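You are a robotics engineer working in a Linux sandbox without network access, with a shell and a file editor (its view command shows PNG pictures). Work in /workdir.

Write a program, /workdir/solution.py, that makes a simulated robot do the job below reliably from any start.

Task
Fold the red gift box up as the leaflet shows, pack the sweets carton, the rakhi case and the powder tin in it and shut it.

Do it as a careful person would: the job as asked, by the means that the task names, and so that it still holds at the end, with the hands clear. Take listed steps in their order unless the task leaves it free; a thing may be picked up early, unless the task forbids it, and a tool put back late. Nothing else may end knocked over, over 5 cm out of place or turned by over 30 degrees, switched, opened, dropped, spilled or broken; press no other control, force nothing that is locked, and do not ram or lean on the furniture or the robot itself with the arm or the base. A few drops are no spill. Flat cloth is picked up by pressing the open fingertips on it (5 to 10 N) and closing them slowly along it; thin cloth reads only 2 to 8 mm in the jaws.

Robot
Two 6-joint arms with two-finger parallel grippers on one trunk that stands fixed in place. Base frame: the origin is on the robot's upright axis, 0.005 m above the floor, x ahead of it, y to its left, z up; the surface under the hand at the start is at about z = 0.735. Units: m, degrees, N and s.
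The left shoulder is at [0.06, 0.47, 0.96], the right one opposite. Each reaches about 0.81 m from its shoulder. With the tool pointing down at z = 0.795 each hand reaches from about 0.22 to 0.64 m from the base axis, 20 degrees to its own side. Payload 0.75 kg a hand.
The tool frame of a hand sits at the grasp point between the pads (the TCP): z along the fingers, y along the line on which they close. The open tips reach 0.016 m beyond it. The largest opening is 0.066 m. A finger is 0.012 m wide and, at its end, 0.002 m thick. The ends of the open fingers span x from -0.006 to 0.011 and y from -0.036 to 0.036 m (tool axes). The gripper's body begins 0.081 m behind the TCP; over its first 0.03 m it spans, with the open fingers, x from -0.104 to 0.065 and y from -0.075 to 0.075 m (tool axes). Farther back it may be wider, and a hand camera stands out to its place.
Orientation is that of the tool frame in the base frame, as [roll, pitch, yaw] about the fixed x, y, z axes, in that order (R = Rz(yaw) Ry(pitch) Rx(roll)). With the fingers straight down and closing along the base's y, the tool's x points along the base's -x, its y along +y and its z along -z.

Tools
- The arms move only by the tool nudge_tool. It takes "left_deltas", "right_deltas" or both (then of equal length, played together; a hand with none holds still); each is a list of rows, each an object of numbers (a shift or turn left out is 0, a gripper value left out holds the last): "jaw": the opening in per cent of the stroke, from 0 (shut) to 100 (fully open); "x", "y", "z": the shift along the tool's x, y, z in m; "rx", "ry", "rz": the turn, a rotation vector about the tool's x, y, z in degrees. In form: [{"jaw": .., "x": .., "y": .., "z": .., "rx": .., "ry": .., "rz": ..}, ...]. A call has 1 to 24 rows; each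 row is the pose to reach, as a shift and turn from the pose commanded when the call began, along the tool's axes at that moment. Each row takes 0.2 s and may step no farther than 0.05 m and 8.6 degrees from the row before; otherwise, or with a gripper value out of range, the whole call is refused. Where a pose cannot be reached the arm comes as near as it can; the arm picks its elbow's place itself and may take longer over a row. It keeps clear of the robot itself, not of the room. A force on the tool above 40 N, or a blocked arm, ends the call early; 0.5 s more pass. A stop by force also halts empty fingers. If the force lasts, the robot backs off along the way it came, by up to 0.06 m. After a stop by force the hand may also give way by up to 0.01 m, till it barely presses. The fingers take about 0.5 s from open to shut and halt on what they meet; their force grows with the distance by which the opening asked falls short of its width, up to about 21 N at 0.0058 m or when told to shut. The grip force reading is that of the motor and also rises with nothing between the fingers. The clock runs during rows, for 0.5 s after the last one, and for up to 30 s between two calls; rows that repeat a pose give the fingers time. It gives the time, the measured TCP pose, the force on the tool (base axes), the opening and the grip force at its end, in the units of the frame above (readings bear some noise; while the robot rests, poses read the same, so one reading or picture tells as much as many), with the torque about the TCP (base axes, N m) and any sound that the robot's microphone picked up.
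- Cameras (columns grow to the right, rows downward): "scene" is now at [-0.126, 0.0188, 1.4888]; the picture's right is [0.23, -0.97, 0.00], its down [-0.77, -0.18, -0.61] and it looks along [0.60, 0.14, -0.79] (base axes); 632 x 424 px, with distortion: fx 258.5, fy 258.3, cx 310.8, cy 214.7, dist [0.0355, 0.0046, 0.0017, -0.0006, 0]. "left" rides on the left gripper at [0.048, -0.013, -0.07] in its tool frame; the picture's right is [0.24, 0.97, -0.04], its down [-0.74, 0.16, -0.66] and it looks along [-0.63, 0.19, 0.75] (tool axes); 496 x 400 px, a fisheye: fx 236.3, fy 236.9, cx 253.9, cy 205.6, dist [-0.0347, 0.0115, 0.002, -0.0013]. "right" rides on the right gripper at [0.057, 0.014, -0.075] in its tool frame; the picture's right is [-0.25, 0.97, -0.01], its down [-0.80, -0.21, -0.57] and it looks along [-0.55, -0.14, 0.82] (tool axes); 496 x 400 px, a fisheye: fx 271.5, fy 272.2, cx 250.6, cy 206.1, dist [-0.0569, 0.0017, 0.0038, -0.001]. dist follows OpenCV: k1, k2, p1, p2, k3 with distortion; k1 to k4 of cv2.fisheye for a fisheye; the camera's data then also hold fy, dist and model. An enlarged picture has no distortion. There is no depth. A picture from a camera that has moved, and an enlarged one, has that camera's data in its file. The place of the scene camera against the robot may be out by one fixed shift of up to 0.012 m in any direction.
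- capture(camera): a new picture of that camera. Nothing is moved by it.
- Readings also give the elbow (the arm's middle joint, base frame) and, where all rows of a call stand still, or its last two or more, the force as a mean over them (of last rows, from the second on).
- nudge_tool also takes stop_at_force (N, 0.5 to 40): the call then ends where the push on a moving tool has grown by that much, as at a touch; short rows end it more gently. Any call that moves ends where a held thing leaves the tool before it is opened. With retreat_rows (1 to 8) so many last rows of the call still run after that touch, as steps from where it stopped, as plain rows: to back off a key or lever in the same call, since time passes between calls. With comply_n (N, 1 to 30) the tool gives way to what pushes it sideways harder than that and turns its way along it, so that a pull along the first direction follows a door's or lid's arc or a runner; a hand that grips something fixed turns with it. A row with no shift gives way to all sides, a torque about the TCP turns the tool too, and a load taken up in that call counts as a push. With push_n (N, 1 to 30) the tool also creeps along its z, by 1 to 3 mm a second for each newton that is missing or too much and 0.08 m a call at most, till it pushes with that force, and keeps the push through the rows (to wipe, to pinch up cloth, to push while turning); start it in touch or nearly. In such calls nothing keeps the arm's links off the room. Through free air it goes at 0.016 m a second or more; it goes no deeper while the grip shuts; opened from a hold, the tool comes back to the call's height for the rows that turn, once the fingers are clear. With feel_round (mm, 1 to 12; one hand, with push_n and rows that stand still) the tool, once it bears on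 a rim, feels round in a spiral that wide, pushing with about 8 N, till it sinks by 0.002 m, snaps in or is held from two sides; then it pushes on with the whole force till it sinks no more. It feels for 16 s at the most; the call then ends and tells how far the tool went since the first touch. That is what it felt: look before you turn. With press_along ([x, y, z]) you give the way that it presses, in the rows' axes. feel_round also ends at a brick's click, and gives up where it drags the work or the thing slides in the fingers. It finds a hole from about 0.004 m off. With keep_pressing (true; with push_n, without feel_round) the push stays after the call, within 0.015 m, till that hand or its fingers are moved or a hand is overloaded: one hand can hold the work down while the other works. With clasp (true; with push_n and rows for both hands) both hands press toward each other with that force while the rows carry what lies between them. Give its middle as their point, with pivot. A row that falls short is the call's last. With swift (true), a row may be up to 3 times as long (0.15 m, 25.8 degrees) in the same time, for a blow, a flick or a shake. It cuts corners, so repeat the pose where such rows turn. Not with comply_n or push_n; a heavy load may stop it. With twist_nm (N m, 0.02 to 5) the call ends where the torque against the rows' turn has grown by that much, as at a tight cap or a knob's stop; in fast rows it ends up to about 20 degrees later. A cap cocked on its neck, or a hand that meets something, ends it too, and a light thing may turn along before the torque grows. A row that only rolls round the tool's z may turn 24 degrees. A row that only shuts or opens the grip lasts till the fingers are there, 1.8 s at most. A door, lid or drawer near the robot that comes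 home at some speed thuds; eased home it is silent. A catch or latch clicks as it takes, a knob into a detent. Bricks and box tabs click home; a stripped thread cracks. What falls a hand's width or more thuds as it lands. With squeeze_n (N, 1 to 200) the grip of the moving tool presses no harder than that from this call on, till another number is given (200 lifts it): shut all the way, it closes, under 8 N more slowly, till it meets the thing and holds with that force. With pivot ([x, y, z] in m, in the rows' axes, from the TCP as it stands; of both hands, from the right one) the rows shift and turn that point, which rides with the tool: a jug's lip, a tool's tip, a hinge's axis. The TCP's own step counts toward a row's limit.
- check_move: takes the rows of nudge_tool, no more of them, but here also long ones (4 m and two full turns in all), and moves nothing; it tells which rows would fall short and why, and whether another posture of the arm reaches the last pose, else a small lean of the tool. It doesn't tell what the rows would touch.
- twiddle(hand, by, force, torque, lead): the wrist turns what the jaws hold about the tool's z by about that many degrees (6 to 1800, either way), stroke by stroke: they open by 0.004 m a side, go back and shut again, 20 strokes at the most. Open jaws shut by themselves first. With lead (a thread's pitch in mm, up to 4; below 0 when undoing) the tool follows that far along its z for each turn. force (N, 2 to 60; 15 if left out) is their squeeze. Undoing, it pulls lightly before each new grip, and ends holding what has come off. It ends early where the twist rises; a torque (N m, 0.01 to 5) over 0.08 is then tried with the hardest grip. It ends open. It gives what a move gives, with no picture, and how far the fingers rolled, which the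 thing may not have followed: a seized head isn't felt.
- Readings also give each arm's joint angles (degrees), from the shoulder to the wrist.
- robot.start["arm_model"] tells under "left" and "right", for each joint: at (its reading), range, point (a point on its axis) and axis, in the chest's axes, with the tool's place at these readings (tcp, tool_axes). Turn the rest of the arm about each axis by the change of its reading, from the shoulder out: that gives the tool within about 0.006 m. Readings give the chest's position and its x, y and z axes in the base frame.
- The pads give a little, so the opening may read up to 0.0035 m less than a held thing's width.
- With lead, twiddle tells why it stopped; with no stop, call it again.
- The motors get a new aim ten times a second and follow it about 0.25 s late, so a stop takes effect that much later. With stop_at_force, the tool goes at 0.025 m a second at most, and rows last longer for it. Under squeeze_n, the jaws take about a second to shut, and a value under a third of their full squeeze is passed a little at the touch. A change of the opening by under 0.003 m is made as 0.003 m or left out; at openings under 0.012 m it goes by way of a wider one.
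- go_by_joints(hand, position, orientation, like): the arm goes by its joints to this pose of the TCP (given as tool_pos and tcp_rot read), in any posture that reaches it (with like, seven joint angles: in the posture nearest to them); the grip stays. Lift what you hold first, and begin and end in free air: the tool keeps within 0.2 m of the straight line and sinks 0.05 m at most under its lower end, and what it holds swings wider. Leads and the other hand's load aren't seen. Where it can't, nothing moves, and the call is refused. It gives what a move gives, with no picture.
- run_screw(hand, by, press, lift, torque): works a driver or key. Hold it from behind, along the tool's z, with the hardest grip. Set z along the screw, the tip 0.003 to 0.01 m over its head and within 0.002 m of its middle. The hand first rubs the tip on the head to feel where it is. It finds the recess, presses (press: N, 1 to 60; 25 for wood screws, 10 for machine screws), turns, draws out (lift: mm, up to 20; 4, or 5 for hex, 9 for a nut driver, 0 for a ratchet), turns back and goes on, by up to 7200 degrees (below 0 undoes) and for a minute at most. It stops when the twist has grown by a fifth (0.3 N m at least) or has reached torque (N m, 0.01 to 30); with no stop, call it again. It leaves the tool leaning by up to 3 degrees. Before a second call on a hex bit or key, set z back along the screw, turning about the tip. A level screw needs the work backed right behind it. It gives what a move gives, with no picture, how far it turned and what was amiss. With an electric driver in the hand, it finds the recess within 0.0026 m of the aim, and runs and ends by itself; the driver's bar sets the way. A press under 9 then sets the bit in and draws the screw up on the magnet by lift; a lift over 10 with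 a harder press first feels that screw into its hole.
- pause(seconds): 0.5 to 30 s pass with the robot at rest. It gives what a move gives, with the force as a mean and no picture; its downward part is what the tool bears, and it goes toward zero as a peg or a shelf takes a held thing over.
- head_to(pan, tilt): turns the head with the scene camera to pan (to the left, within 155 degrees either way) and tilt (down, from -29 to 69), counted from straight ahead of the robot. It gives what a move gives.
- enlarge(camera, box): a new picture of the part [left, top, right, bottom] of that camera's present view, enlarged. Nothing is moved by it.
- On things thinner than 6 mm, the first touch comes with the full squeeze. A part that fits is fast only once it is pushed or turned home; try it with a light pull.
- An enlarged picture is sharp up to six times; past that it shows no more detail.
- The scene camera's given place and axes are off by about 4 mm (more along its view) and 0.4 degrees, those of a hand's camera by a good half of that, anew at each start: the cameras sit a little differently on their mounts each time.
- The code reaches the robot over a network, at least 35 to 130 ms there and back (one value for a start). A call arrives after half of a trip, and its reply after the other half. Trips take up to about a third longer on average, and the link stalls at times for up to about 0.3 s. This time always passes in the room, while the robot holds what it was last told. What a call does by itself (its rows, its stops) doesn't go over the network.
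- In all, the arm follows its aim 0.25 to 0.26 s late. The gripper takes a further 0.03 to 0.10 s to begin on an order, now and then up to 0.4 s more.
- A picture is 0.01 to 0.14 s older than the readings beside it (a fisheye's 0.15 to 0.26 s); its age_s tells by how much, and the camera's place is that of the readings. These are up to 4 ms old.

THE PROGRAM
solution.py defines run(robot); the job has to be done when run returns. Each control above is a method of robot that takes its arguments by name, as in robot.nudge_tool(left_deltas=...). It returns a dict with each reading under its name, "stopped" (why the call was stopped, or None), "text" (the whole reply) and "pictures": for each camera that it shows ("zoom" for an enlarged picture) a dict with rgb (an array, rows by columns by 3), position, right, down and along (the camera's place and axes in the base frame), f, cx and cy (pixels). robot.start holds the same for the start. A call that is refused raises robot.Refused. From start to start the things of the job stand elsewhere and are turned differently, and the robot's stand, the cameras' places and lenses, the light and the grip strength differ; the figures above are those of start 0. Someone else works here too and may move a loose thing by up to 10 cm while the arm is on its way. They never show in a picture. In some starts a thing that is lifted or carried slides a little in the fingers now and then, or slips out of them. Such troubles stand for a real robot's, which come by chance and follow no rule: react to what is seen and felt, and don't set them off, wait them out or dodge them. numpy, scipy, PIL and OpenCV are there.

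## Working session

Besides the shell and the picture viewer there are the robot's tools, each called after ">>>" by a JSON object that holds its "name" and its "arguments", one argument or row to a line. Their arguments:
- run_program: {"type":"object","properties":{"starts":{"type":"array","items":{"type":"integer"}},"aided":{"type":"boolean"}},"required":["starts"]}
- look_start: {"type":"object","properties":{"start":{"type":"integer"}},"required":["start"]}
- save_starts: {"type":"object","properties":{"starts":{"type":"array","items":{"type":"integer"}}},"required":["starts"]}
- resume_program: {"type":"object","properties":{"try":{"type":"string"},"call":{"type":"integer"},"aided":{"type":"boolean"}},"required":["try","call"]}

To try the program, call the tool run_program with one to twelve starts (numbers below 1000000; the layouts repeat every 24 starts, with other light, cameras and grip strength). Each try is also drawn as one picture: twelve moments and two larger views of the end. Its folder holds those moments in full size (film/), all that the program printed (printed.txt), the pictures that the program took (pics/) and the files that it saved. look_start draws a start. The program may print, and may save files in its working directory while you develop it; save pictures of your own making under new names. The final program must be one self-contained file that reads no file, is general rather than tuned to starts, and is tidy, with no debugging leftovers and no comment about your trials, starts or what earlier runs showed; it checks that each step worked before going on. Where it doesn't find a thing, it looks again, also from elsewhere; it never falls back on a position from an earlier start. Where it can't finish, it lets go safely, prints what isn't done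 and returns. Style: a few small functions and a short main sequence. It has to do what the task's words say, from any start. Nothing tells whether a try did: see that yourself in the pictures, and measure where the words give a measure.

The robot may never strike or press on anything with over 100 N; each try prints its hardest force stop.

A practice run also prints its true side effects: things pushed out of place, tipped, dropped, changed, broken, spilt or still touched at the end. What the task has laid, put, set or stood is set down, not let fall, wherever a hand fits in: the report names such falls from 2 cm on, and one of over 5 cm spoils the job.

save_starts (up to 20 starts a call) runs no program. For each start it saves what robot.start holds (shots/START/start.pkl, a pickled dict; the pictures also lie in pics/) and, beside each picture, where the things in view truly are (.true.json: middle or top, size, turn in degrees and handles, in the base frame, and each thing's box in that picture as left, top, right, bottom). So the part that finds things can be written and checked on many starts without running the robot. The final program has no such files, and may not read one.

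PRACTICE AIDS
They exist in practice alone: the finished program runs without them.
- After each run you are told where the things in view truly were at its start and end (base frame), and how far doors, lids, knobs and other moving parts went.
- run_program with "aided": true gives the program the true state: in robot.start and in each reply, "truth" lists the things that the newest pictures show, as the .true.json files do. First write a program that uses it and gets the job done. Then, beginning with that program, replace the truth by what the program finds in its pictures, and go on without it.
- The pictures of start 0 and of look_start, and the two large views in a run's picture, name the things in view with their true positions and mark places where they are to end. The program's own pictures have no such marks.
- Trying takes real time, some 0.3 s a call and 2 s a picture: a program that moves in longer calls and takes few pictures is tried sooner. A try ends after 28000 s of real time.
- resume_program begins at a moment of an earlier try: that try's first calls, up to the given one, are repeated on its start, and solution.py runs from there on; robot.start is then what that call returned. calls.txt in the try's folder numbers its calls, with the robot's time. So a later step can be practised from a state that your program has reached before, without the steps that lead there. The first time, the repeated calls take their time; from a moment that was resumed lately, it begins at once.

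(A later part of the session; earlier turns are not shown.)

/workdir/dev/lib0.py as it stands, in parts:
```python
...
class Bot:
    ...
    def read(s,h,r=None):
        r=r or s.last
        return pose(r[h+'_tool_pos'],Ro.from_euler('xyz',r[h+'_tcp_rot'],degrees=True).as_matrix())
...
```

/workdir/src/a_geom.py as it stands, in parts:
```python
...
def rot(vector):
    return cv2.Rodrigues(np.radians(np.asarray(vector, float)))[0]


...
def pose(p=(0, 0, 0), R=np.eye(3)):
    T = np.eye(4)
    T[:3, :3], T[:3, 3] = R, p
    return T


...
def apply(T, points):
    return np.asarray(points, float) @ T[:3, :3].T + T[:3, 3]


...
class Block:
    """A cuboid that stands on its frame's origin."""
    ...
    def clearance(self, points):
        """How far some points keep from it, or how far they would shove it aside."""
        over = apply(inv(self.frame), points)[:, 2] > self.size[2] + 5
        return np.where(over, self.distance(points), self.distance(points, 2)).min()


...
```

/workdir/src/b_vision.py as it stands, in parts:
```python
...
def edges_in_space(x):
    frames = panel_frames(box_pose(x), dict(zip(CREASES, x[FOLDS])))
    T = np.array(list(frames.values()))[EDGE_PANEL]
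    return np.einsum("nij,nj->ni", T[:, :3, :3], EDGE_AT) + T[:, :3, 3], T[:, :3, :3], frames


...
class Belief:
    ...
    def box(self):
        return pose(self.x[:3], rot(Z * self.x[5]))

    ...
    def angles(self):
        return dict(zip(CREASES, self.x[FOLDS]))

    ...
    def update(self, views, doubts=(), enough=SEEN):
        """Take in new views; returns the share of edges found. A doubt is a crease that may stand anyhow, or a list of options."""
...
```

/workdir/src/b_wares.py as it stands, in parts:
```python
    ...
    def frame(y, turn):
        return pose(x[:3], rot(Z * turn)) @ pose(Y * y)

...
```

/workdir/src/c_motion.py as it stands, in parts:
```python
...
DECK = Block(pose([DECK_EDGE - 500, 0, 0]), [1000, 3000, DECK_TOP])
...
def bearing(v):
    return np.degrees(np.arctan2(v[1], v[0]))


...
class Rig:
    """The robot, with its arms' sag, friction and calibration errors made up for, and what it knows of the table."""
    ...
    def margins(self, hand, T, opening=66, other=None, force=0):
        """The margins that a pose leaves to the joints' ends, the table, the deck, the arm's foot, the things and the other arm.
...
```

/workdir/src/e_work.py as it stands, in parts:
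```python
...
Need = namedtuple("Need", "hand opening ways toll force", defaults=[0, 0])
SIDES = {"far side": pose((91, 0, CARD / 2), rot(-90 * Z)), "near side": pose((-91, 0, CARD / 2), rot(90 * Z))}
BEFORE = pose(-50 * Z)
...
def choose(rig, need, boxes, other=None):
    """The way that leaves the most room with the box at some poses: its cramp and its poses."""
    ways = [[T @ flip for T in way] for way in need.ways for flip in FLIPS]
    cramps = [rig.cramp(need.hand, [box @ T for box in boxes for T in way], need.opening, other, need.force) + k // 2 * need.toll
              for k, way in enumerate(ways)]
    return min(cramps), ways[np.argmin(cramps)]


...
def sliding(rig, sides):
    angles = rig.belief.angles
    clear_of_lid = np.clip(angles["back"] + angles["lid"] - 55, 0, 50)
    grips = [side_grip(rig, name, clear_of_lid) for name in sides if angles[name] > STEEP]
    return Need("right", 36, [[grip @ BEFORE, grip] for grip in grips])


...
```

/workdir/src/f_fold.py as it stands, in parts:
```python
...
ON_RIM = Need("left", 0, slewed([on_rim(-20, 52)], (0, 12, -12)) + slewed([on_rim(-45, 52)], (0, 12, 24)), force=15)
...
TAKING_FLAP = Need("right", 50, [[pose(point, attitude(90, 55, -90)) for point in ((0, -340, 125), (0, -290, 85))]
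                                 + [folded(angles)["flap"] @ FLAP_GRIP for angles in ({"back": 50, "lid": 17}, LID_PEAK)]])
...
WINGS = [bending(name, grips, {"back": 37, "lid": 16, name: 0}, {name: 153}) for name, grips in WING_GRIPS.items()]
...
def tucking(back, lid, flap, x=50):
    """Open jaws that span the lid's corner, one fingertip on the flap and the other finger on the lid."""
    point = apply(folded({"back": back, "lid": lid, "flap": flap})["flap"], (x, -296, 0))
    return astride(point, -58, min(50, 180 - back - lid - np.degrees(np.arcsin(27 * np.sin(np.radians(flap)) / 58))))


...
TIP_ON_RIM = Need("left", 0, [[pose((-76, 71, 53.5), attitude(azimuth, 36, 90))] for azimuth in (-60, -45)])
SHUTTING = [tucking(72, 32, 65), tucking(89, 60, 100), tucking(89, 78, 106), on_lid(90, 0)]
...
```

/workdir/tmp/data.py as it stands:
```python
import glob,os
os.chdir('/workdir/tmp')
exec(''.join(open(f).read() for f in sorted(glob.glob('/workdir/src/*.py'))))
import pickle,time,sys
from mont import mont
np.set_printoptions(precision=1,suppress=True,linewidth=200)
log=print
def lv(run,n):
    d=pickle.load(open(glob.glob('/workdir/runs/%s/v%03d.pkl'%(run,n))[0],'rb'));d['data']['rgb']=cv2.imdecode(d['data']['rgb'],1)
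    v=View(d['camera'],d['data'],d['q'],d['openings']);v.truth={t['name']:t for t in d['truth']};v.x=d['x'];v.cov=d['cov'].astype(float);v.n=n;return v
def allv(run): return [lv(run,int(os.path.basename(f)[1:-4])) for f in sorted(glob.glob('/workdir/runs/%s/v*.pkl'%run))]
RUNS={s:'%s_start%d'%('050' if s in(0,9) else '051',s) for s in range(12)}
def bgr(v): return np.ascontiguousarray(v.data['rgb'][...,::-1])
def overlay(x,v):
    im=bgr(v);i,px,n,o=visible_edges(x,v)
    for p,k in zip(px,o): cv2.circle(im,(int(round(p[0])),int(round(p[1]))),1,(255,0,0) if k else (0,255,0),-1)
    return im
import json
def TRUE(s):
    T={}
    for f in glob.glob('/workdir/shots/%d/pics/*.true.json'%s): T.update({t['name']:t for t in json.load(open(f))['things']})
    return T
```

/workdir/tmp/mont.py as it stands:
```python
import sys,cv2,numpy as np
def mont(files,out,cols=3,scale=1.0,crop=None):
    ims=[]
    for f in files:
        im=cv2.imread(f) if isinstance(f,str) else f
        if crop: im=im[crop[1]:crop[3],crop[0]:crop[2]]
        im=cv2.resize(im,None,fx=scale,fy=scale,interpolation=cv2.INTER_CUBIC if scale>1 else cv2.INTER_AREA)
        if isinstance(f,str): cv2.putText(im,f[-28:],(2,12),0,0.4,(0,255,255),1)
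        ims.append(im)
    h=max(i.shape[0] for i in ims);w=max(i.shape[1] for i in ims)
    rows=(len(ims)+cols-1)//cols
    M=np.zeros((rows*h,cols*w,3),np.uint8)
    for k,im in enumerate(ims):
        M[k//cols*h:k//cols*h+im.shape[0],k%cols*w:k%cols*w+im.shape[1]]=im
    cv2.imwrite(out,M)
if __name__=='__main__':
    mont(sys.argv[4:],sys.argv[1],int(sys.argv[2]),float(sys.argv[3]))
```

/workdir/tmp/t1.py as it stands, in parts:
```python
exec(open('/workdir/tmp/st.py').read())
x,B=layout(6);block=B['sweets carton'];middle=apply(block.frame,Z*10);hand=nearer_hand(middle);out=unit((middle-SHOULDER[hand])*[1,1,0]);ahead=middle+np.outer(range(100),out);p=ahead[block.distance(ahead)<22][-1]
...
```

```bash
cd /workdir && cat src/f_fold.py; cat dev/e1.py; cat dev/fake.py
```

```text
# ---------------------------------------------------------------- folding

WALL = 52


def rocking(name, y, inset, tilt, opening=66, height=0):
    """Jaws astride a side, with the inner fingertip on the floor, some way in from the crease."""
    return pose(Y * y) @ SIDES[name] @ astride((0, -inset, CARD / 2 + height), opening, tilt)


def stroking(name, angle):
    if angle > STEEP:
        return Need("right", 50, [[rocking(name, y, 26, 40 * t, 66 - 50 * t) for t in np.linspace(0, 1, 5)] for y in (0, -40, 40)], 600)
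    return Need("right", 50, [[rocking(name, y, 3, tilt, 50) for tilt in np.linspace(0, most, 5)]
                              for most, y in product((43, 36, 29), (0, -48, 48))], 1200)


def rock_side(rig, name, angle, way):
    """Pin the floor with one fingertip and rock the hand about it, so that the other finger takes a side up by its edge.

    A low side is squeezed so that its edge doesn't slip; a steep one is pushed on past upright."""
    extent, most, steep = WALL * np.cos(np.radians(angle)), min(lean_of(way[-1]), 36 + angle), angle > STEEP
    inset = min(35, 59 - extent) if steep else max(3, 7 - angle / 4)
    at, wide, down = partial(rocking, name, way[0][1, 3], inset), inset + extent + 7, -(22 if steep else 16) * Z
    rig.belief.expect(name, 86 if steep else 0.85 * angle + most / 2, 10)
    for ear in name.replace("side", "front ear"), name.replace("side", "back ear"):
        rig.belief.expect(ear, 0, 5 if steep else 0.01)
    follow(rig, "right", at(-1.9, wide, 45 + angle / 2), at(-1.9, wide, 12), jaw=wide)
    follow(rig, "right", at(-1.9, wide, 5), step=5)
    rig.settle("right")
    follow(rig, "right", at(-1.9, wide), step=3, push=down)
    try:
        if steep:
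            follow(rig, "right", at(24, inset + 19), at(most, 0.55 * inset), step=3, push=down, jaw=[inset + 19, 0.55 * inset], squeeze=9)
        else:
            path = [at(tilt, wide - 7 - tilt / 8) for tilt in np.r_[-1.9, -1.9:-0.1:10j, 2:14:5j, 17:most:7j]]
            follow(rig, "right", *path, step=4, push=down, jaw=wide - 16, squeeze=4.5)
        rig.wait(DWELL if steep else 4)
    finally:
        rig.grip("right", rig.opening("right") + 4, 9)
        tilt = min(lean_of(rig.aimed("right")), 35)
        follow(rig, "right", at(tilt, wide), step=4, push=down, jaw=[wide], squeeze=9)
        follow(rig, "right", at(tilt, wide, 25))


def raise_sides(rig):
    def angle():
        return max(0, rig.belief.angles[name])

    for name in sorted(SIDES, key=lambda side: choose(rig, stroking(side, 0), [rig.belief.box])[0]):
        make_room(rig, stroking(name, angle()))
        for _ in range(16):
            approach(rig, "right", raised(best_way(rig, stroking(name, angle()))[0], 45 + angle() / 2), 66, [name])
            if angle() > 82:
                break
            try:
                if not make_room(rig, stroking(name, angle())):
                    rock_side(rig, name, angle(), best_way(rig, stroking(name, angle())))
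            except Failed:
                let_go(rig)
        require(angle() > 76, f"the {name} doesn't stay up")


def ear_grips(name):
    side, end = np.sign(PANELS[name][1][2, :2])
    return [pose((122 * side, 118 * end, CARD / 2), np.c_[side * Y, -Z, -side * X] @ rot(Y * lean * side * end)) for lean in (20, 0)]


def ear_needs(rig, end):
    return {name: bending(name, ear_grips(name), rig.belief.angles, {name: 145}) for name in (f"far {end} ear", f"near {end} ear")}


def turn_ears(rig, end, hold):
    """Turn the two ears at one end in, to a little under a right angle, while the left hand holds the box."""
    needs = ear_needs(rig, end)
    make_room(rig, hold._replace(ways=hold.ways[:3]), *needs.values())
    rig.park("right")
    press(rig, hold, 14, [raised(T, height) for need in needs.values() for T in best_way(rig, need) for height in (0, 55)])
    for name in needs:
        side = PANELS[name][0]
        for peak in 143, 152, 160:
            if rig.belief.angles[name] < 74:
                bend(rig, name, ear_grips(name), {name: peak, side: 90}, {name: 85, side: rig.belief.angles[side]})
        require(74 <= rig.belief.angles[name], f"the {name} doesn't stay in")
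    rig.park("left")


def front_point(front, slope, radius, below=0, x=-50):
    """A point of the inner wall, which has some slope, when the front wall is raised by an angle."""
    return np.array([x, 74.5, CARD / 2]) + rot(X * front) @ Y * 57 + rot(X * slope) @ [0, radius, -below]


def holding_inner_wall(front, slope):
    return astride(front_point(front, slope, 29), 0, slope - 90)


def rolled(angle):
    return about(91 * X, Y * angle)


ROLL = 28
ON_INNER_WALL = Need("left", 0, [[pose((x, 168, CARD), attitude(azimuth, lean, roll))]
                                 for x, lean, azimuth, roll in product((0, -65, 65), (30, 18, 40), (-75, -100, -50), (0, 90, 45))])
TAKING_INNER_WALL = Need("left", 56, [[rolled(ROLL) @ astride((-50, 160, 3), 0, -58), holding_inner_wall(0, slope),
                                       holding_inner_wall(72, slope - 11)] for slope in (73, 65, 57)], 6000)
ON_FLOOR = Need("right", 66, [[astride((x, -105, CARD), 66)] for x in (-35, -15)])


def lifting(rig):
    return Need("right", 36, [[rolled(angle) @ side_grip(rig, "near side", -20) for angle in (0, ROLL)]])


def bring_in_left(rig):
    """Bring the box to where both hands can work on its front, and calibrate the left arm there."""
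    make_room(rig, TAKING_INNER_WALL, ON_FLOOR, lifting(rig), *ear_needs(rig, "front").values())
    rig.park("right")
    calibrate(rig, "left")


def take_inner_wall(rig):
    """The right hand lifts the box by its near side, so that the left one can pinch the inner wall and set the box down by it."""
    belief, grip = rig.belief, best_way(rig, lifting(rig))[0]
    approach(rig, "right", raised(grip, 55), 36)
    follow(rig, "right", grip, step=15)
    rig.grip("right", 0)
    follow(rig, "right", *[rolled(angle) @ grip for angle in np.linspace(0, ROLL, 5)], step=10)
    try:
        beneath = best_way(rig, TAKING_INNER_WALL)[0]
        rig.travel("left", belief.box @ pose(60 * Y) @ beneath, jaw=56)
        follow(rig, "left", beneath, step=15)
        follow(rig, "left", rolled(ROLL) @ astride((-50, 157, 12), 0, -58), step=5, jaw=[22])
        require(rig.grip("left", 0, 14) > 0.4, "the left hand missed the inner wall")
    except Failed:
        follow(rig, "left", pose((0, 60, 30)) @ inv(belief.box) @ rig.aimed("left"), jaw=50)
        follow(rig, "right", rolled(ROLL / 2) @ grip, grip, step=10)
        raise
    rig.grip("right", 30)
    rig.withdraw("right", 50)
    follow(rig, "left", rolled(ROLL / 2) @ holding_inner_wall(0, 45), holding_inner_wall(0, 50), step=8)
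    for name, angle in ("front", 2), ("rim", 2), ("inner", 45):
        belief.expect(name, angle, 2)
    rig.look(shift=10)


def raise_front(rig):
    """Carry the front wall up by the inner wall, so that it stays part way up."""
    if rig.belief.angles["front"] < 24:
        make_room(rig, TAKING_INNER_WALL, ON_FLOOR, lifting(rig))
        take_inner_wall(rig)
        press(rig, ON_FLOOR, 20)
        grip = astride(((inv(rig.belief.box) @ rig.aimed("left"))[0, 3], 160.4, CARD / 2), 0, -90)
        slope = 90 - lean_of(choose(rig, TAKING_INNER_WALL, [rig.belief.box])[1][1])
        follow(rig, "left", folded({"inner": slope})["inner"] @ grip, step=5, rest=12)
        rig.belief.expect("inner", slope - 3, 5)
        crease(rig, "left", "inner", grip, {"front": 72, "rim": 0, "inner": slope - 83}, {"front": 40, "rim": 0, "inner": slope - 58})
        rig.look("left", doubts=["front"])
    require(rig.belief.angles["front"] >= 24, "the front wall doesn't stay up")


def curling(front, slope, radius, opening):
    """Open jaws with the upper fingertip behind the inner wall; the lower one stays clear of the box."""
    return astride(front_point(front, slope, radius, 1, -62), opening, -40)


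def on_rim(x, lean, pitch=0):
    """Shut fingers that lie aslant on the front wall's rim, with the box pitched up on its front edge."""
    return astride([x, 60.25, -4.5] + rot(-X * pitch) @ Z * 53.5, 0, -lean)


CURL = (21, 21, 52), (28, 28, 40), (50, 70, 39), (66, 98, 39), (78, 128, 37), (83, 155, 34), (85, 178, 31), (86, 195, 29), (86, 215, 28)
CURL_OPENINGS = 20, 26, 52, 52, 52, 52, 52, 52, 52
CLAMPING = Need("right", 44, [[astride((62, 47, z), 44) for z in (95, 44, 25, 14, 4)]])
ON_CREST = Need("left", 0, slewed([raised(on_rim(-62, 48), 2)], (12, 24)), force=30)
ON_RIM = Need("left", 0, slewed([on_rim(-20, 52)], (0, 12, -12)) + slewed([on_rim(-45, 52)], (0, 12, 24)), force=15)
TRAY = {name: 89.7 for name in ("front", "rim", "inner", *SIDES, "far front ear", "near front ear")}


def roll_inner_wall(rig):
    """While the right hand pins the floor, the left one pushes the front wall up and the inner wall over the ears, and holds it there."""
    belief = rig.belief
    bent = belief.angles["rim"] + belief.angles["inner"]
    curl = [curling(front, max(slope, front + bent), radius, opening) for (front, slope, radius), opening in zip(CURL, CURL_OPENINGS)]
    rolling = Need("left", 50, slewed(curl, (12, 24)))
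    make_room(rig, rolling, ON_FLOOR, CLAMPING, ON_CREST)
    if not norm(rig.push["right"]):
        press(rig, ON_FLOOR, 20)
    curl = best_way(rig, rolling, best_way(rig, CLAMPING, curl[-1:]))
    approach(rig, "left", raised(curl[0], 10), CURL_OPENINGS[0])
    follow(rig, "left", *curl, jaw=CURL_OPENINGS, step=7)
    require(rig.lag("left") < 20, "the inner wall doesn't roll over")
    for name, angle, spread in ("front", 87, 5), ("rim", 12, 5), ("inner", 108, 15):
        belief.expect(name, angle, spread)


def pinch_inner_wall(rig):
    """The right hand takes the rolled wall over from the left one and pinches it against the ears."""
    belief, clamp = rig.belief, best_way(rig, CLAMPING)
    approach(rig, "right", clamp[0], CLAMPING.opening)
    aside = front_point(belief.angles["front"], 0, 0)[1] - 74.5
    above, touching, *depths = [pose(aside * Y) @ T for T in clamp]
    follow(rig, "right", above)
    rig.settle("right", 1.5)
    follow(rig, "right", touching, step=8)
    require(rig.lag("right") < 8, "the inner wall is caught on the ears")
    follow(rig, "right", depths[0], step=6)
    if not rig.parked("left"):
        holding = inv(belief.box) @ rig.aimed("left")
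        follow(rig, "left", pose((0, 8, 18)) @ holding, pose((0, 50, 60)) @ holding, jaw=rig.opening("left") + 6)
    for lower in depths[1:]:
        if rig.grip("right", 0) < 7:
            break
        rig.grip("right", rig.opening("right") + 5)
        follow(rig, "right", lower, step=4)
    require(3 < rig.grip("right", 0) < 9, "the inner wall doesn't go down")
    belief.x[:3] = apply(belief.box, (aside - 3) * Y)
    for name, angle in TRAY.items():
        belief.expect(name, angle, 1)


def latch(rig):
    """With the rolled wall pinched and pressed down, ease the pinch until the tabs spring into their slots."""
    crest = press(rig, ON_CREST, 10)
    for force, opening in product((26, 30, 20, 33), (7, 7.5, 6.5)):
        follow(rig, "left", crest, step=4, push=-force * Z, rest=3)
        rig.grip("right", opening)
        if rig.heard.count("click") > 1:
            return
        rig.grip("right", 0)
    require("click" in rig.heard, "the inner wall's tabs don't click home")


def lock_front(rig):
    """Push the front wall up, roll the inner wall over the ears and click its tabs home."""
    if rig.belief.angles["front"] < 80:
        raise_front(rig)
        roll_inner_wall(rig)
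        rig.heard = ""
    if "click" not in rig.heard:
        pinch_inner_wall(rig)
        latch(rig)
        rig.park("left")
        rig.grip("right", 26)
        rig.withdraw("right", 90)
        rig.look("right", doubts=["front"])
    require(rig.belief.angles["front"] >= 80, "the front wall sprang open")


FLAP_GRIP = pose((0, -293, CARD / 2), attitude(90, 90, -90))
PITCH = 18
LID_PEAK = {"back": 90, "lid": 30, "flap": 0}
TAKING_FLAP = Need("right", 50, [[pose(point, attitude(90, 55, -90)) for point in ((0, -340, 125), (0, -290, 85))]
                                 + [folded(angles)["flap"] @ FLAP_GRIP for angles in ({"back": 50, "lid": 17}, LID_PEAK)]])
WING_GRIPS = {name: [pose((122 * s, -234, CARD / 2), attitude(90 + s * lean, 90, 90)) for lean in (20, 10)]
              for name, s in (("far wing", 1), ("near wing", -1))}
WINGS = [bending(name, grips, {"back": 37, "lid": 16, name: 0}, {name: 153}) for name, grips in WING_GRIPS.items()]


def raise_back(rig):
    """The left hand tips the tray on its front edge, so that the right one can pinch the flap and raise the back wall by it."""
    def pitch(*angles):
        for angle in angles:
            shift = (on_rim(0, 0, angle) - on_rim(0, 0))[:3, 3]
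            follow(rig, "left", pose(shift) @ rim, step=3, push=rot(-X * (max(angle, 3) - 3)) @ Z * -15)

    belief = rig.belief
    if belief.angles["back"] < 24:
        make_room(rig, ON_RIM, TAKING_FLAP, *WINGS)
        rig.travel("right", belief.box @ best_way(rig, TAKING_FLAP)[0], jaw=50)
        rim = press(rig, ON_RIM, 15)
        pitch(PITCH / 3, PITCH * 2 / 3, PITCH)
        for name, angle in ("pitch", PITCH - 2), ("back", -3), ("lid", -1), ("flap", -1), ("far wing", 0), ("near wing", 0):
            belief.expect(name, angle + belief.angles.get(name, 0), 3)
        rig.look("right")
        R = attitude(90, 55, -90)
        end = apply(inv(belief.box) @ belief.frames["flap"], (0, -313.3, CARD / 2))
        belief.expect("pitch", 0, 0.01)
        require(end[2] > 45, "the tray didn't tip")
        follow(rig, "right", pose(end - 25 * R[:, 2], R), pose(end + 20 * R[:, 2], R), step=15)
        rig.grip("right", 0, 12)
        for name, angle in ("back", 25), ("lid", 8), ("flap", 5):
            belief.expect(name, angle, 3)
        follow(rig, "right", folded(belief.angles)["flap"] @ FLAP_GRIP, step=12)
        pitch(PITCH / 2, 0)
        crease(rig, "right", "flap", FLAP_GRIP, LID_PEAK, {"back": 42, "lid": 17, "flap": 0})
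        rig.look("right", doubts=["back"])
    require(belief.angles["back"] >= 24, "the back wall doesn't stay up")


def crease_lid(rig):
    """Fold the lid's wings and its flap in."""
    belief = rig.belief
    raise_back(rig)
    for name, enough in [("far wing", 85), ("near wing", 85), ("flap", 56)]:
        for more in 0, 6, 12:
            if belief.angles[name] < enough:
                if not norm(rig.push["left"]):
                    make_room(rig, ON_RIM, *WINGS)
                    press(rig, ON_RIM, 15)
                lid = {key: belief.angles[key] for key in ("back", "lid")}
                if name == "flap":
                    bend(rig, name, [pose((20, -298, CARD / 2), attitude(90, 90, 90))],
                         {key: angle - 4 for key, angle in lid.items()} | {name: 108 + more}, lid | {name: 63})
                else:
                    bend(rig, name, WING_GRIPS[name], {name: 153 + more}, lid | {name: 90})
        require(belief.angles[name] >= enough - 6, f"the {name} doesn't stay in")
    rig.park("left")


def tucking(back, lid, flap, x=50):
    """Open jaws that span the lid's corner, one fingertip on the flap and the other finger on the lid."""
    point = apply(folded({"back": back, "lid": lid, "flap": flap})["flap"], (x, -296, 0))
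    return astride(point, -58, min(50, 180 - back - lid - np.degrees(np.arcsin(27 * np.sin(np.radians(flap)) / 58))))


def on_lid(lid, tilt):
    return astride(apply(folded({"back": 90, "lid": lid})["lid"], (50, -212, 0)), 58, tilt)


LID_DOWN = 176.5
TIP_ON_RIM = Need("left", 0, [[pose((-76, 71, 53.5), attitude(azimuth, 36, 90))] for azimuth in (-60, -45)])
SHUTTING = [tucking(72, 32, 65), tucking(89, 60, 100), tucking(89, 78, 106), on_lid(90, 0)]


def tuck(rig):
    """Carry the lid over by its corner, so that the wings slip in; bend the flap in behind the front wall; push the lid down."""
    def now():
        return [rig.belief.angles[name] for name in ("back", "lid", "flap")]

    shutting = Need("right", 58, [[tucking(*now()) @ pose(-60 * Z), *SHUTTING]])
    make_room(rig, TIP_ON_RIM, shutting)
    way = best_way(rig, shutting, TIP_ON_RIM.ways[0])
    approach(rig, "right", way[0], 58, ["flap"])
    require(now()[2] > 45, "the flap has opened")
    rim = press(rig, TIP_ON_RIM, 12, way)
    back, lid, flap = now()
    stages = [(back, lid, flap), (54, 24, flap + 5), (72, 32, flap + 5), (82, 37, flap + 5), (89, 42, 75), (90, 48, 88),
              (90, 54, 100), (89, 60, 110), (88, 65, 114), (88, 71, 114), (87, 76, 113), (89, 78, 106)]
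    path = [tucking(*stage) for stage in stages if sum(stage[:2]) >= back + lid]
    follow(rig, "right", path[0] @ pose(-40 * Z))
    follow(rig, "right", *path, on_lid(78, 15), step=8)
    for name in "back", "lid", "flap", "far back ear", "near back ear":
        rig.belief.expect(name, 89, 2 if "ear" in name else 6)
    follow(rig, "left", raised(rim, 7), pose((-30, 60, 47)) @ rim)
    follow(rig, "right", on_lid(90, 0), step=5, rest=3)
    rig.withdraw("right", 90)
    rig.park("left")


def shut(rig):
    """Shut the lid, and see that it stays down with nothing sticking out."""
    belief = rig.belief
    if rig.retrying and belief.angles["back"] < 60:
        crease_lid(rig)
        for side in SIDES:
            slide(rig, belief.box, sliding(rig, [side]))
    if belief.angles["back"] + belief.angles["lid"] <= LID_DOWN:
        tuck(rig)
    rig.look("right", doubts=[sweep("back", "lid", flap=60), "lid"])
    require(belief.angles["back"] + belief.angles["lid"] > LID_DOWN, "the lid doesn't stay down")
    views = [rig.overview(), rig.view("right")]
    for name in "flap", *WING_GRIPS:
        outside = with_angles(belief.x, likeliest(belief.x, sweep(name)[:20], views)[0])
        require(evidence(outside, views) < evidence(belief.x, views) + 30, f"the {name} is outside the box")

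RESUME,LASTSTEP,TRIES=None,99,3
_let,_grip,_slide,_wait=let_go,Rig.grip,slide,Rig.wait
def let_go(rig):
    import sys
    e=sys.exc_info()
    if e[1]:
        log('MISHAP',e[1],[f.name for f in traceback.extract_tb(e[2])][1:]);MIS.extend([1]*(not any(w in str(traceback.extract_tb(e[2])) for w in('rock_side','move_gift'))));save(rig,'mishap')
        if len(MIS)>=TRIES: tr(rig,'end','scene','');raise StopIteration
    _let(rig)
MIS=[]
def grip2(rig,h,w,*a):
    r=_grip(rig,h,w,*a);c=traceback.extract_stack()[-2].name
    if w==0 or c in('latch','lock_front'): log(' grip',c,h[0],w,fing(rig,h))
    if c in('latch','lock_front'): tr(rig,'',h,'front','rim','inner')
    return r
def gifts(rig): return ' '.join('%s%s%.0f/%s'%(t['name'][0],apply(inv(rig.belief.box),1000*np.array(t['centre'])).round().astype(int),wrap(t['yaw']-rig.belief.x[5]),t.get('tilt')) for t in rig.robot.last.get('truth',[]) if t['name'] in GIFTS)
_fa=find_again
def find_again(rig,n):
    try: _fa(rig,n)
    finally: log('  found',rig.robot.n,n[0],apply(inv(rig.belief.box),rig.blocks[n].frame[:3,3]).round(),'true',gifts(rig))
def slide(rig,g,*a): log(' slide',g[:2,3],'%.0f'%bearing(g[:3,0]));_slide(rig,g,*a)
def wait2(rig,t): _wait(rig,t);log(' wait',fing(rig));tr(rig,'peak','scene',*[n for n,c in zip(CREASES,np.diag(rig.belief.cov)[FOLDS]) if c>30])
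Rig.grip,Rig.wait=grip2,wait2
TRACE={}
_send=Rig.send
def send2(rig,h,*a,**k):
    _send(rig,h,*a,**k);st=[f for f in traceback.extract_stack() if f.name not in('send2','send0','move','follow','travel','withdraw')][-1]
    if st.name in TRACE: log(' .',h[0],fing(rig,h));tr(rig,'','scene',*TRACE[st.name]);save(rig)
Rig.send=send2
def run(robot):
    rig=load(robot,'/workdir/runs/%s/state%d.pkl'%RESUME[:2]) if RESUME else Rig(Spy(robot))
    with suppress(StopIteration):
        for k,(w,step,creases) in list(enumerate(STEPS))[RESUME[2] if RESUME else 0:LASTSTEP+1]:
            if c:=attempt(rig,step,creases): print('stopped',w,c);return
            save(rig,'next step %d'%(k+1))
        let_go(rig);tr(rig,'end','scene','')
"""Dry run: a perfect robot without physics or pictures, to check reach and margins. usage: fake.py layouts..."""
import sys,traceback
sys.path.insert(0,'/workdir/tmp');exec(open('/workdir/tmp/data.py').read())
WHY=['q2lo','q1','q2hi','q4','q35','reach','table','deck','foot']
def layout(s):
    f='/workdir/tmp/layout%d.pkl'%s
    if not os.path.exists(f):
        V=allv(RUNS[s]);x=V[-1].x;v=V[0];B={'leaflet':find_leaflet(x,v),'wall':find_wall(x,v)}
        for n,k in GIFTS.items(): B[n]=refine(x,v,k,spot(x,v,k,np.array([500,0,x[2]+9]),450))[0]
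        B['board']=spot(x,v,BOARD,B['rakhi case'].frame[:3,3]-9*Z,90)
        pickle.dump((x,{k:(b.frame,b.size) for k,b in B.items()}),open(f,'wb'))
    x,B=pickle.load(open(f,'rb'));return x,{k:Block(*b) for k,b in B.items()}
class Fake:
    class Refused(Exception): pass
    start=pickle.load(open('/workdir/shots/0/start.pkl','rb'))
def send(rig,hand,rows,**o):
    T=chain(hand,rig.aim[hand])[0]@pose(-TCP_TO_TIP);r=rig.reply
    r[hand+'_tool_pos']=T[:3,3]/1000;r[hand+'_tcp_rot']=Rotation.from_matrix(T[:3,:3]).as_euler('xyz',degrees=True)
    other=rig.other_arm(hand);m=[];names=[f.name for f in traceback.extract_stack()[2:-1] if f.name not in('follow','move','<lambda>')]
    for C,j in rows:
        if j is not None: r[hand+'_grip_width']=max(j,1.4,5*('pinch_inner_wall' in names),rig.blocks[rig.gift].size[1] if 'move_gift' in names else 0)/1000
        q=joints(hand,C);q=q+sag_and_friction(hand,q,rig.push[hand])[0];T=true_tip(rig.belief.x,hand,q)
        m.append(min(zip(rig.margins(hand,T,rig.opening(hand),other),WHY+list(rig.blocks)+['arm'])))
        if 'travel' in names or 'move_gift' in names:
            c,rad=arm_balls(hand,joints(hand,T),rig.opening(hand));m.append((min((b.distance(c)-rad).min() for b in obstacles(rig,'')[:14])+4,'BOX'))
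    if min(m)[0]<LIM:
        k=(hand[0],min(m)[1],'/'.join(names[-3:]));TIGHT[k]=min(TIGHT.get(k,99),round(min(m)[0]))
    rig.command[hand]=rows[-1][0];rig.t+=len(rows)*.2+.6;rig.heard='click click'*('latch' in names)
Rig.send=send;Rig.look=lambda *a,**k:1;Rig.wait=lambda r,s:setattr(r,'t',r.t+s);Rig.view=lambda *a,**k:None
Rig.home=lambda r,h:(r.restart(h,PARK[h]),r.aim.update({h:joints(h,PARK[h])}),r.send(h,[(PARK[h],None)]))
def calibrate(rig,hand):
    for p in LOOKOUTS[hand]: rig.travel(hand,lookout(rig,hand,*p),jaw=66,rest=2)
    rig.park(hand)
def sight(rig,name,view,point,reach): rig.gift=name;return norm(rig.blocks[name].frame[:3,3]-point)<reach
find_gift=lambda rig,n:setattr(rig,'gift',n) or [rig.park(h) for h in HANDS]
_refine=refine
def refine(x,v,k,b): return _refine(x,v,k,b) if v else (b,1)
likeliest=lambda *a:[{}];evidence=lambda *a:0;Rig.overview=lambda r:None
_s,_mg=slide,move_gift
def slide(rig,goal,g): _s(rig,goal,g);OUT.append('%s>%s'%(traceback.extract_stack()[-3].name,rig.belief.x[[0,1,5]].round().astype(int)))
def move_gift(rig,n,h,a,b): _mg(rig,n,h,a,b);OUT.append('%s:%s%.0f%s'%(n[-4:],h[0],np.degrees(np.arccos(-a[2,2]*.99999)),'' if in_slot(rig,n) else b[:2,3].round().astype(int)))
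LIM=0
_pt,_dn=plan_transfer,draw_nearer
def plan_transfer(rig,n):
    p=_pt(rig,n);OUT.append('(%s%.0f)'%(n[0],p[0]/1000));return p
def draw_nearer(rig,n):
    _dn(rig,n);b=rig.blocks[n];p=b.frame[:3,3];h=min(HANDS,key=lambda h:norm(p-SHOULDER[h]));p-=70*unit((p-SHOULDER[h])*[1,1,0]);OUT.append('DRAW')
def dry(tag,x,B):
    global TIGHT,OUT
    TIGHT={};OUT=[];rig=Rig(Fake());rig.reply=dict(rig.reply);rig.t=0;rig.belief.x=x;rig.blocks=B;t=time.time()
    rig.table=cv2.convexHull(np.float32(np.r_[edges_in_space(x)[0],B['board'].footprint(),B['leaflet'].footprint()][:,:2]))
    OUT.append(str(x[[0,1,5]].round().astype(int)))
    for h in HANDS: rig.home(h)
    calibrate(rig,'right')
    try:
        for w,step,_ in STEPS[1:]: step(rig)
    except Failed as e: OUT.append('FAILED %s'%e)
    print(tag,*OUT,'t=%.0f cpu=%.0f'%(rig.t,time.time()-t));print('    ','; '.join('%s %s %s %d'%(*k,v) for k,v in TIGHT.items()),flush=True)
if __name__=='__main__':
    for s in sys.argv[1:]: dry(s,*layout(int(s)))
```

```bash
cd /workdir && ./rs - 99 1 && cat tmp/data.py && cat ll lm
```

```text
import glob,os
os.chdir('/workdir/tmp')
exec(''.join(open(f).read() for f in sorted(glob.glob('/workdir/src/*.py'))))
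import pickle,time,sys
from mont import mont
np.set_printoptions(precision=1,suppress=True,linewidth=200)
log=print
def lv(run,n):
    d=pickle.load(open(glob.glob('/workdir/runs/%s/v%03d.pkl'%(run,n))[0],'rb'));d['data']['rgb']=cv2.imdecode(d['data']['rgb'],1)
    v=View(d['camera'],d['data'],d['q'],d['openings']);v.truth={t['name']:t for t in d['truth']};v.x=d['x'];v.cov=d['cov'].astype(float);v.n=n;return v
def allv(run): return [lv(run,int(os.path.basename(f)[1:-4])) for f in sorted(glob.glob('/workdir/runs/%s/v*.pkl'%run))]
RUNS={s:'%s_start%d'%('050' if s in(0,9) else '051',s) for s in range(12)}
def bgr(v): return np.ascontiguousarray(v.data['rgb'][...,::-1])
def overlay(x,v):
    im=bgr(v);i,px,n,o=visible_edges(x,v)
    for p,k in zip(px,o): cv2.circle(im,(int(round(p[0])),int(round(p[1]))),1,(255,0,0) if k else (0,255,0),-1)
    return im
import json
def TRUE(s):
    T={}
    for f in glob.glob('/workdir/shots/%d/pics/*.true.json'%s): T.update({t['name']:t for t in json.load(open(f))['things']})
    return T
#!/bin/bash
# compact log
./lg $1 | grep -v "^ wait\|peak\|^ \. \|^ grip slide\|^ grip bend\|^ grip lock\|^ grip take" | grep -v "^ look [0-9]* [0-9.]* \[[^]]*\] \(([^)]*) \)\?$" | sed 's/; the commanded pose is now the measured one//;s/, send2, send0, send//;s/(the readings are from after the stop)//' | cut -c1-${2:-150}
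#!/bin/bash
# mishaps with context
./ll $1 ${3:-135} | grep -v "^ !!.*\(stopped\|out of\)\|^ found" | grep -B${2:-2} -A1 "MISHAP\|short" | grep -v "^--"
```

>>> {"name": "run_program", "arguments": {
  "starts": [19],
  "aided": true
}}

```text
start 19: the program ran to its end; ended at 1081 s after 650 calls; force stops 0; side effects: none; picture: runs/086_start19/film.png
truly, at the start (base frame, m): red gift box middle [0.348, -0.155, 0.739], turned 149.0 degrees; sweets carton middle [0.504, 0.157, 0.756], turned -102.0 degrees; red gift box inside top [0.348, -0.156, 0.74], turned 149.0 degrees; rakhi case middle [0.424, 0.15, 0.756], turned 0.0 degrees; powder tin middle [0.334, 0.166, 0.756], turned -145.0 degrees; red gift box front wall middle [0.401, -0.069, 0.739], turned to -0.0 degrees (shut 90.0, open 0.0); red gift box left side middle [0.448, -0.216, 0.739], turned to -0.0 degrees (shut 90.0, open 0.0); red gift box wall top middle [0.416, -0.045, 0.739], turned to -0.0 degrees (shut 90.0, open 0.0); red gift box left front ear middle [0.501, -0.129, 0.739], turned to -0.0 degrees (shut 90.0, open 0.0); red gift box inner wall middle [0.431, -0.021, 0.739], turned to -0.0 degrees (shut 90.0, open 0.0); red gift box back wall middle [0.296, -0.24, 0.739], turned to -0.0 degrees (shut 90.0, open 0.0); red gift box right side middle [0.249, -0.093, 0.739], turned to -0.0 degrees (shut 90.0, open 0.0); red gift box right front ear middle [0.302, -0.007, 0.739], turned to -0.0 degrees (shut 90.0, open 0.0); red gift box left back ear middle [0.396, -0.301, 0.739], turned to 0.0 degrees (shut 90.0, open 0.0); red gift box right back ear middle [0.197, -0.179, 0.739], turned to 0.0 degrees (shut 90.0, open 0.0); gift box leaflet middle [0.622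, -0.299, 0.87], turned -105.0 degrees
truly, at the end (base frame, m): red gift box middle [0.311, -0.153, 0.739], turned -169.0 degrees; sweets carton middle [0.316, -0.187, 0.749], turned 11.0 degrees; red gift box inside top [0.312, -0.154, 0.74], turned -169.0 degrees; rakhi case middle [0.275, -0.135, 0.749], turned -80.0 degrees; powder tin middle [0.338, -0.117, 0.749], turned -43.0 degrees; red gift box right front ear middle [0.236, -0.094, 0.765], turned to 89.6 degrees (shut 90.0, open 0.0); red gift box wall top middle [0.297, -0.082, 0.791], turned to 92.1 degrees (shut 90.0, open 0.0); red gift box right side middle [0.222, -0.171, 0.765], turned to 89.5 degrees (shut 90.0, open 0.0); red gift box lid flap middle [0.355, -0.369, 0.881], turned to 60.6 degrees (shut 90.0, open 0.0); red gift box front wall middle [0.297, -0.08, 0.765], turned to 89.5 degrees (shut 90.0, open 0.0); red gift box inner wall middle [0.298, -0.085, 0.765], turned to 87.1 degrees (shut 90.0, open 0.0); red gift box left lid wing middle [0.43, -0.294, 0.829], turned to 86.1 degrees (shut 90.0, open 0.0); red gift box right back ear middle [0.264, -0.239, 0.765], turned to 85.2 degrees (shut 90.0, open 0.0); red gift box lid middle [0.346, -0.322, 0.812], turned to 12.9 degrees (shut 90.0, open 0.0); red gift box left side middle [0.401, -0.135, 0.765], turned to 89.5 degrees (shut 90.0, open 0.0); red gift box back wall middle [0.331, -0.248, 0.751], turned to 29.2 degrees (shut 90.0, open 0.0)
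truly, parts that move: red gift box front wall turns from 90 (shut) to 0 (open) degrees: -0 at the start, -0.1 to 90.5 on the way, 89.5 at the end; red gift box left side turns from 90 (shut) to 0 (open) degrees: -0 at the start, -0 to 147.3 on the way, 89.5 at the end; red gift box wall top turns from 90 (shut) to 0 (open) degrees: -0 at the start, -4.3 to 93.5 on the way, 92.1 at the end; red gift box left front ear turns from 90 (shut) to 0 (open) degrees: -0 at the start, -23.1 to 143.2 on the way, 89.6 at the end; red gift box inner wall turns from 90 (shut) to 0 (open) degrees: -0 at the start, -0 to 126.5 on the way, 87.1 at the end; red gift box back wall turns from 90 (shut) to 0 (open) degrees: -0 at the start, -2.2 to 29.2 on the way, 29.2 at the end; red gift box right side turns from 90 (shut) to 0 (open) degrees: -0 at the start, -0 to 144.2 on the way, 89.5 at the end; red gift box right front ear turns from 90 (shut) to 0 (open) degrees: -0 at the start, -13.3 to 142.2 on the way, 89.6 at the end
```

```bash
cd /workdir && ./ll 086 200 | grep -v "^ found\|^ grip" | tail -90
```

```text
== saved 33 next step 1 t=45
 look 50 0.93 [ 349.5 -157.2 -31.9] (348, -155, 739, -32, 0) fs 7/5.1
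 look 66 0.87 [ 347.4 -156.1 -31.9] (345, -154, 739, -32, 0) fs 25/24.5
 look 82 0.71 [ 346.8 -155.9 -31.9] (345, -153, 739, -31, 0) fs 39/37.9
 look 98 0.72 [ 346.8 -155.8 -31.8] (345, -153, 739, -31, 0) fs 52/51.3
 !! 102 stopped in row 17 (right hand) the held thing left the tool
MISHAP stopped in row 17 (right hand) the held thing left the tool [rock_s, follow, move]
== saved 105 mishap t=162
 look 113 0.72 [ 342.6 -154.5 -31.7] (340, -152, 739, -31, 0) fs 74/72.9
 look 128 0.67 [ 342.1 -154.6 -31.7] (340, -152, 739, -31, 0) fs 89/87.4 ffe 0/-9.1 fbe 1/-9.1
 slide [ 398.5 -154.5] -17
 look 131 0.67 [ 342.1 -154.6 -31.7] (340, -152, 739, -31, 0) ffe 0/-9.1 fbe 1/-9.1
 look 138 0.71 [ 398.2 -152.5 -17.1] (396, -150, 739, -17, 0) ffe -0/-9.1 fbe 1/-9.1
 look 141 0.88 [ 398. -152.5 -17.1] (396, -150, 739, -17, 0) ffe -0/-9.1 fbe 1/-9.1
 look 153 0.88 [ 397.7 -151.9 -16.9] (396, -149, 739, -16, 0) ffe -0/-9.1 fbe 1/-9.1
 look 168 0.9 [ 399.1 -151.2 -16.8] (397, -148, 739, -16, 0) ffe -0/-9.1 fbe 1/-9.1
 look 182 0.84 [ 398.6 -151.2 -16.6] (397, -148, 739, -16, 0) ffe -0/-9.1 fbe 1/-9.1 ns 22/18.6
 look 197 0.75 [ 398.2 -150.9 -16.6] (396, -148, 739, -16, 0) ffe -0/-9.1 fbe 1/-9.1 ns 38/35.8
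 look 212 0.76 [ 398. -150.4 -16.5] (396, -147, 739, -16, 0) ffe -0/-9.1 fbe 1/-9.1 ns 50/48.7
 look 227 0.73 [ 398.2 -150. -16.5] (396, -147, 739, -16, 0) ffe -0/-9.1 fbe 1/-9.1 ns 84/85.3
== saved 227 next step 2 t=354
 slide [ 387.3 -186.5] -14
 look 231 0.75 [ 398.4 -150.2 -16.5] (396, -147, 739, -16, 0) ffe -0/-9.1 fbe 1/-9.1
 look 238 0.76 [ 388.7 -183.3 -14.5] (387, -180, 739, -14, 0) ffe -0/-9.1 fbe 1/-9.1
== saved 259 next step 3 t=417
 look 262 0.81 [ 386.9 -181. -14.3] (387, -180, 739, -14, 0) ffe -1/-9.1 fbe 1/-9.1
 look 270 0.7 [ 386.8 -180.9 -14.2] (387, -180, 739, -14, 0) ffe -0/-9.1 fbe 1/-9.1
 look 281 0.82 [ 386.8 -181. -14.2] (387, -180, 739, -14, 0) ffe 85/84.7 fbe 1/-9.0
 look 285 0.7 [ 386.6 -180.9 -14.2] (387, -180, 739, -14, 0) fbe 1/-9.0
 look 296 0.61 [ 385.8 -180.7 -14.5] (387, -180, 739, -14, 0) fbe 1/-9.0 nfe 84/84.4
== saved 297 next step 4 t=496
 look 300 0.73 [ 385.4 -179.3 -13.9] (386, -179, 739, -14, 0) fbe 1/-9.0
 look 311 0.74 [ 391.9 -178.5 -12.7] (392, -177, 739, -13, 0) front 3/6.0 rim 3/14.9 inner 45/26.8 fbe 1/-9.0
 look 314 0.79 [ 391.9 -178.3 -12.7] (392, -177, 739, -13, 0) rim 3/14.9 inner 45/27.2 fbe 1/-9.0
 look 328 0.82 [ 391.7 -175.8 -11.7] (392, -175, 739, -12, 0) front 35/36.3 inner 17/13.9 fbe 1/-9.0
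 look 331 0.74 [ 391.2 -175.7 -11.6] (392, -175, 739, -12, 0) fbe 1/-9.0
 look 336 0.69 [ 391.2 -175.2 -11.6] (392, -175, 739, -12, 0) front 85/85.6 rim 11/11.6 inner 98/98.8 ffe 85/89.0 fbe 1/-9.0 nfe 84/89.0
 look 345 0.72 [ 390.6 -173.8 -11.2] (390, -173, 739, -11, 0) front 90/90.5 rim 90/53.7 inner 90/125.8 ffe 90/90.0 fbe 1/-9.0 ns 89/88.0 nfe 90/90.0
 353 {front 90, rim 76, inner 105} (389, -174, 740, -12, 1)
 355 {front 90, rim 76, inner 105} (389, -174, 739, -12, 1)
 !! 357 heard click, click
 358 {front 90, rim 93, inner 87} (389, -173, 740, -12, 1)
 361 {front 90, rim 92, inner 87} (385, -168, 739, -14, 0)
 look 364 0.73 [ 385.8 -169.6 -14.1] (385, -168, 739, -14, 0) fbe 1/-9.0
== saved 364 next step 5 t=597
 look 368 0.58 [ 385.9 -169.4 -14.1] (385, -168, 739, -14, 0) fbe 1/-9.0
 look 376 0.73 [ 385.8 -169.6 -14. ] (385, -168, 739, -14, 0) fbe 1/-9.0
 look 387 0.77 [ 385.9 -169.4 -14.1] (385, -168, 739, -14, 0) fs 92/89.4 fbe 85/84.3
 look 401 0.73 [ 384.7 -170. -14.5] (384, -169, 739, -14, 0) nbe 85/84.9
== saved 402 next step 6 t=678
 slide [ 314.9 -155.8] 11
 look 441 0.67 [ 313.3 -154.6 11.8] (313, -154, 739, 12, 0) back 40/? lid 15/17.5 flap 5/4.4
 look 456 0.58 [ 312.3 -154.8 11.4] (312, -155, 739, 12, 0) back 36/? lid 11/11.8 flap 5/-6.7 fwing 85/86.2
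 look 459 0.59 [ 312.5 -154.8 11.4] (312, -155, 739, 12, 0) flap 5/-6.7
 look 470 0.63 [ 312. -154.9 11.3] (312, -155, 739, 12, 0) flap 9/-9.5 nwing 88/87.1
 look 473 0.68 [ 312. -155. 11.1] (312, -155, 739, 12, 0) flap 8/-9.5
 look 483 0.71 [ 311.6 -154.3 11.4] (312, -155, 739, 12, 0) back 29/? lid 15/14.3 flap 62/60.8
== saved 485 next step 7 t=858
MISHAP the powder tin was moved [move_gift, require]
== saved 582 mishap t=994
== saved 637 next step 8 t=1064
 look 640 0.78 [ 310.8 -153.2 11.3] (311, -153, 739, 11, 0) ns 92/89.5
 !! 649 left hand out of reach, approached as fas the arm can row 1 (row 1 the arm would meet the robots body; short by 0.006 m and 0.0 degrees)
MISHAP the left arm fell short [shut, tuck, press, follow, move]
== saved 649 mishap t=1081
 650 end {front 90, rim 92, inner 87, back 29, lid 13, flap 61, fs 90, fwing 86, ns 90, nfe 90, nbe 85} (311, -153, 739, 11, 0)
```

```bash
cd /workdir && cat > tmp/st.py <<'E'
import sys
sys.path.insert(0,'/workdir/tmp');exec(open('/workdir/tmp/data.py').read())
WHY=['q2lo','q1','q2hi','q4','q35','reach','table','deck','foot']
class Fake:
    class Refused(Exception): pass
    start=pickle.load(open('/workdir/shots/0/start.pkl','rb'))
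def load(run,n):
    rig=Rig(Fake());d=pickle.load(open(glob.glob('/workdir/runs/%s*/state%d.pkl'%(run,n))[0],'rb'));rig.belief.x=d.pop('x');rig.belief.cov=d.pop('cov');d.pop('w');rig.blocks={k:Block(*b) for k,b in d.pop('b',{}).items()};rig.__dict__.update(d);return rig
def why(rig,need,box,other=None):
    c,way=choose(rig,need,[box],other);m=np.min([rig.margins(need.hand,box@T,need.opening,other,need.force) for T in way],axis=0)
    return round(c),{k:round(v) for k,v in zip(WHY+list(rig.blocks)+['strain']*bool(need.force)+['arm'],m) if v<20}
E
cat > tmp/a1.py <<'E'
exec(open('/workdir/tmp/st.py').read())
rig=load('086',637);b=rig.belief
for k,v in rig.blocks.items(): print(k,v.frame[:3,3],v.frame[:3,2],round(bearing(v.frame[:3,0])),v.size)
now=[b.angles[n] for n in('back','lid','flap')]
sh=Need("right", 58, [[tucking(*now) @ pose(-60 * Z), *SHUTTING]])
for x,y,yaw in [(311,-153,11),(330,-153,11),(330,-153,0),(340,-153,-10),(330,-220,0),(330,-260,-8),(350,-150,-14),(340,-100,0)]:
    B=pose((x,y,b.x[2]),rot(Z*yaw))
    pts=apply(inv(b.box), edges_in_space(b.x)[0][::3])
    print((x,y,yaw),'rim',why(rig,TIP_ON_RIM,B),'shut',why(rig,sh,B),'far',why(rig,sliding(rig,['far side']),B),'near',why(rig,sliding(rig,['near side']),B),[round(bl.clearance(apply(B,pts))) for bl in (DECK,rig.blocks['leaflet'])])
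    print('      ',[why(rig,n,B) for n in (ON_RIM,TAKING_FLAP,*WINGS)])
E
python3 tmp/a1.py; grep -n "DECK_EDGE\|DECK_TOP" src/*.py
```

```text
leaflet [ 582.8 -291.8  706.6] [ 0.5 -0.1  0.9] -17 [120. 444. 400.]
wall [   78.4 -1083.6   635.5] [0. 0. 1.] -16 [2000.  500. 2000.]
sweets carton [ 314.7 -186.9  739.3] [0. 0. 1.] 11 [116.1  54.6  20. ]
rakhi case [ 275.5 -135.   739.3] [0. 0. 1.] 11 [55. 55. 18.]
powder tin [ 338.1 -117.6  739.3] [0. 0. 1.] 0 [44.7 44.7 19. ]
board [417.  159.  736.6] [0. 0. 1.] 171 [292.7 160.3   9. ]
(311, -153, 11) rim (61463, {'deck': -14}) shut (0, {}) far (0, {}) near (67213, {'deck': -16}) [21, 110]
       [(228, {'q4': 20}), (0, {}), (6152, {'q35': 7}), (1720, {'foot': 14})]
(330, -153, 11) rim (61463, {'deck': -14}) shut (0, {}) far (0, {}) near (13492, {'deck': 1}) [40, 94]
       [(19, {}), (0, {}), (7643, {'q35': 6}), (500, {})]
(330, -153, 0) rim (45983, {'q4': 5, 'deck': -9}) shut (0, {}) far (0, {}) near (12484, {'deck': 2}) [53, 106]
       [(0, {}), (0, {}), (7811, {'q35': 6}), (6571, {'q2hi': 11, 'foot': 10})]
(340, -153, -10) rim (14016, {'q4': 8, 'deck': 4}) shut (0, {}) far (0, {}) near (3878, {'deck': 9}) [33, 106]
       [(0, {}), (0, {}), (9241, {'q35': 4}), (68074, {'q2hi': -4, 'q4': 20, 'deck': 16, 'foot': -10})]
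(330, -220, 0) rim (38513, {'deck': -9}) shut (0, {}) far (0, {}) near (12484, {'deck': 2}) [53, 90]
       [(0, {}), (0, {}), (3042, {'q35': 11}), (93336, {'q2hi': 18, 'foot': -20})]
(330, -260, -8) rim (1725, {'deck': 13}) shut (0, {}) far (0, {}) near (13965, {'deck': 1}) [29, 87]
       [(0, {}), (0, {}), (1757, {'q35': 14}), (354996, {'q2hi': 6, 'deck': 16, 'foot': -45})]
(350, -150, -14) rim (12822, {'q4': 2}) shut (0, {}) far (0, {}) near (2450, {'deck': 12}) [30, 103]
       [(0, {}), (155, {'q4': 20}), (7456, {'q4': 8, 'q35': 11}), (86423, {'q2hi': -2, 'q4': -2, 'deck': 16, 'foot': -11})]
(340, -100, 0) rim (52969, {'q4': -8, 'deck': 0}) shut (0, {}) far (0, {}) near (3880, {'deck': 9}) [63, 111]
       [(0, {}), (4213, {'q2lo': 14, 'q4': 11}), (16237, {'q35': 0}), (503, {})]
src/b_vision.py:3:DECK_EDGE, DECK_TOP = 186.0, 833.0
src/b_vision.py:95:        free &= eye[0] + rays[:, 0] * (DECK_TOP - eye[2]) / rays[:, 2] > DECK_EDGE + 8
src/c_motion.py:12:DECK = Block(pose([DECK_EDGE - 500, 0, 0]), [1000, 3000, DECK_TOP])
```

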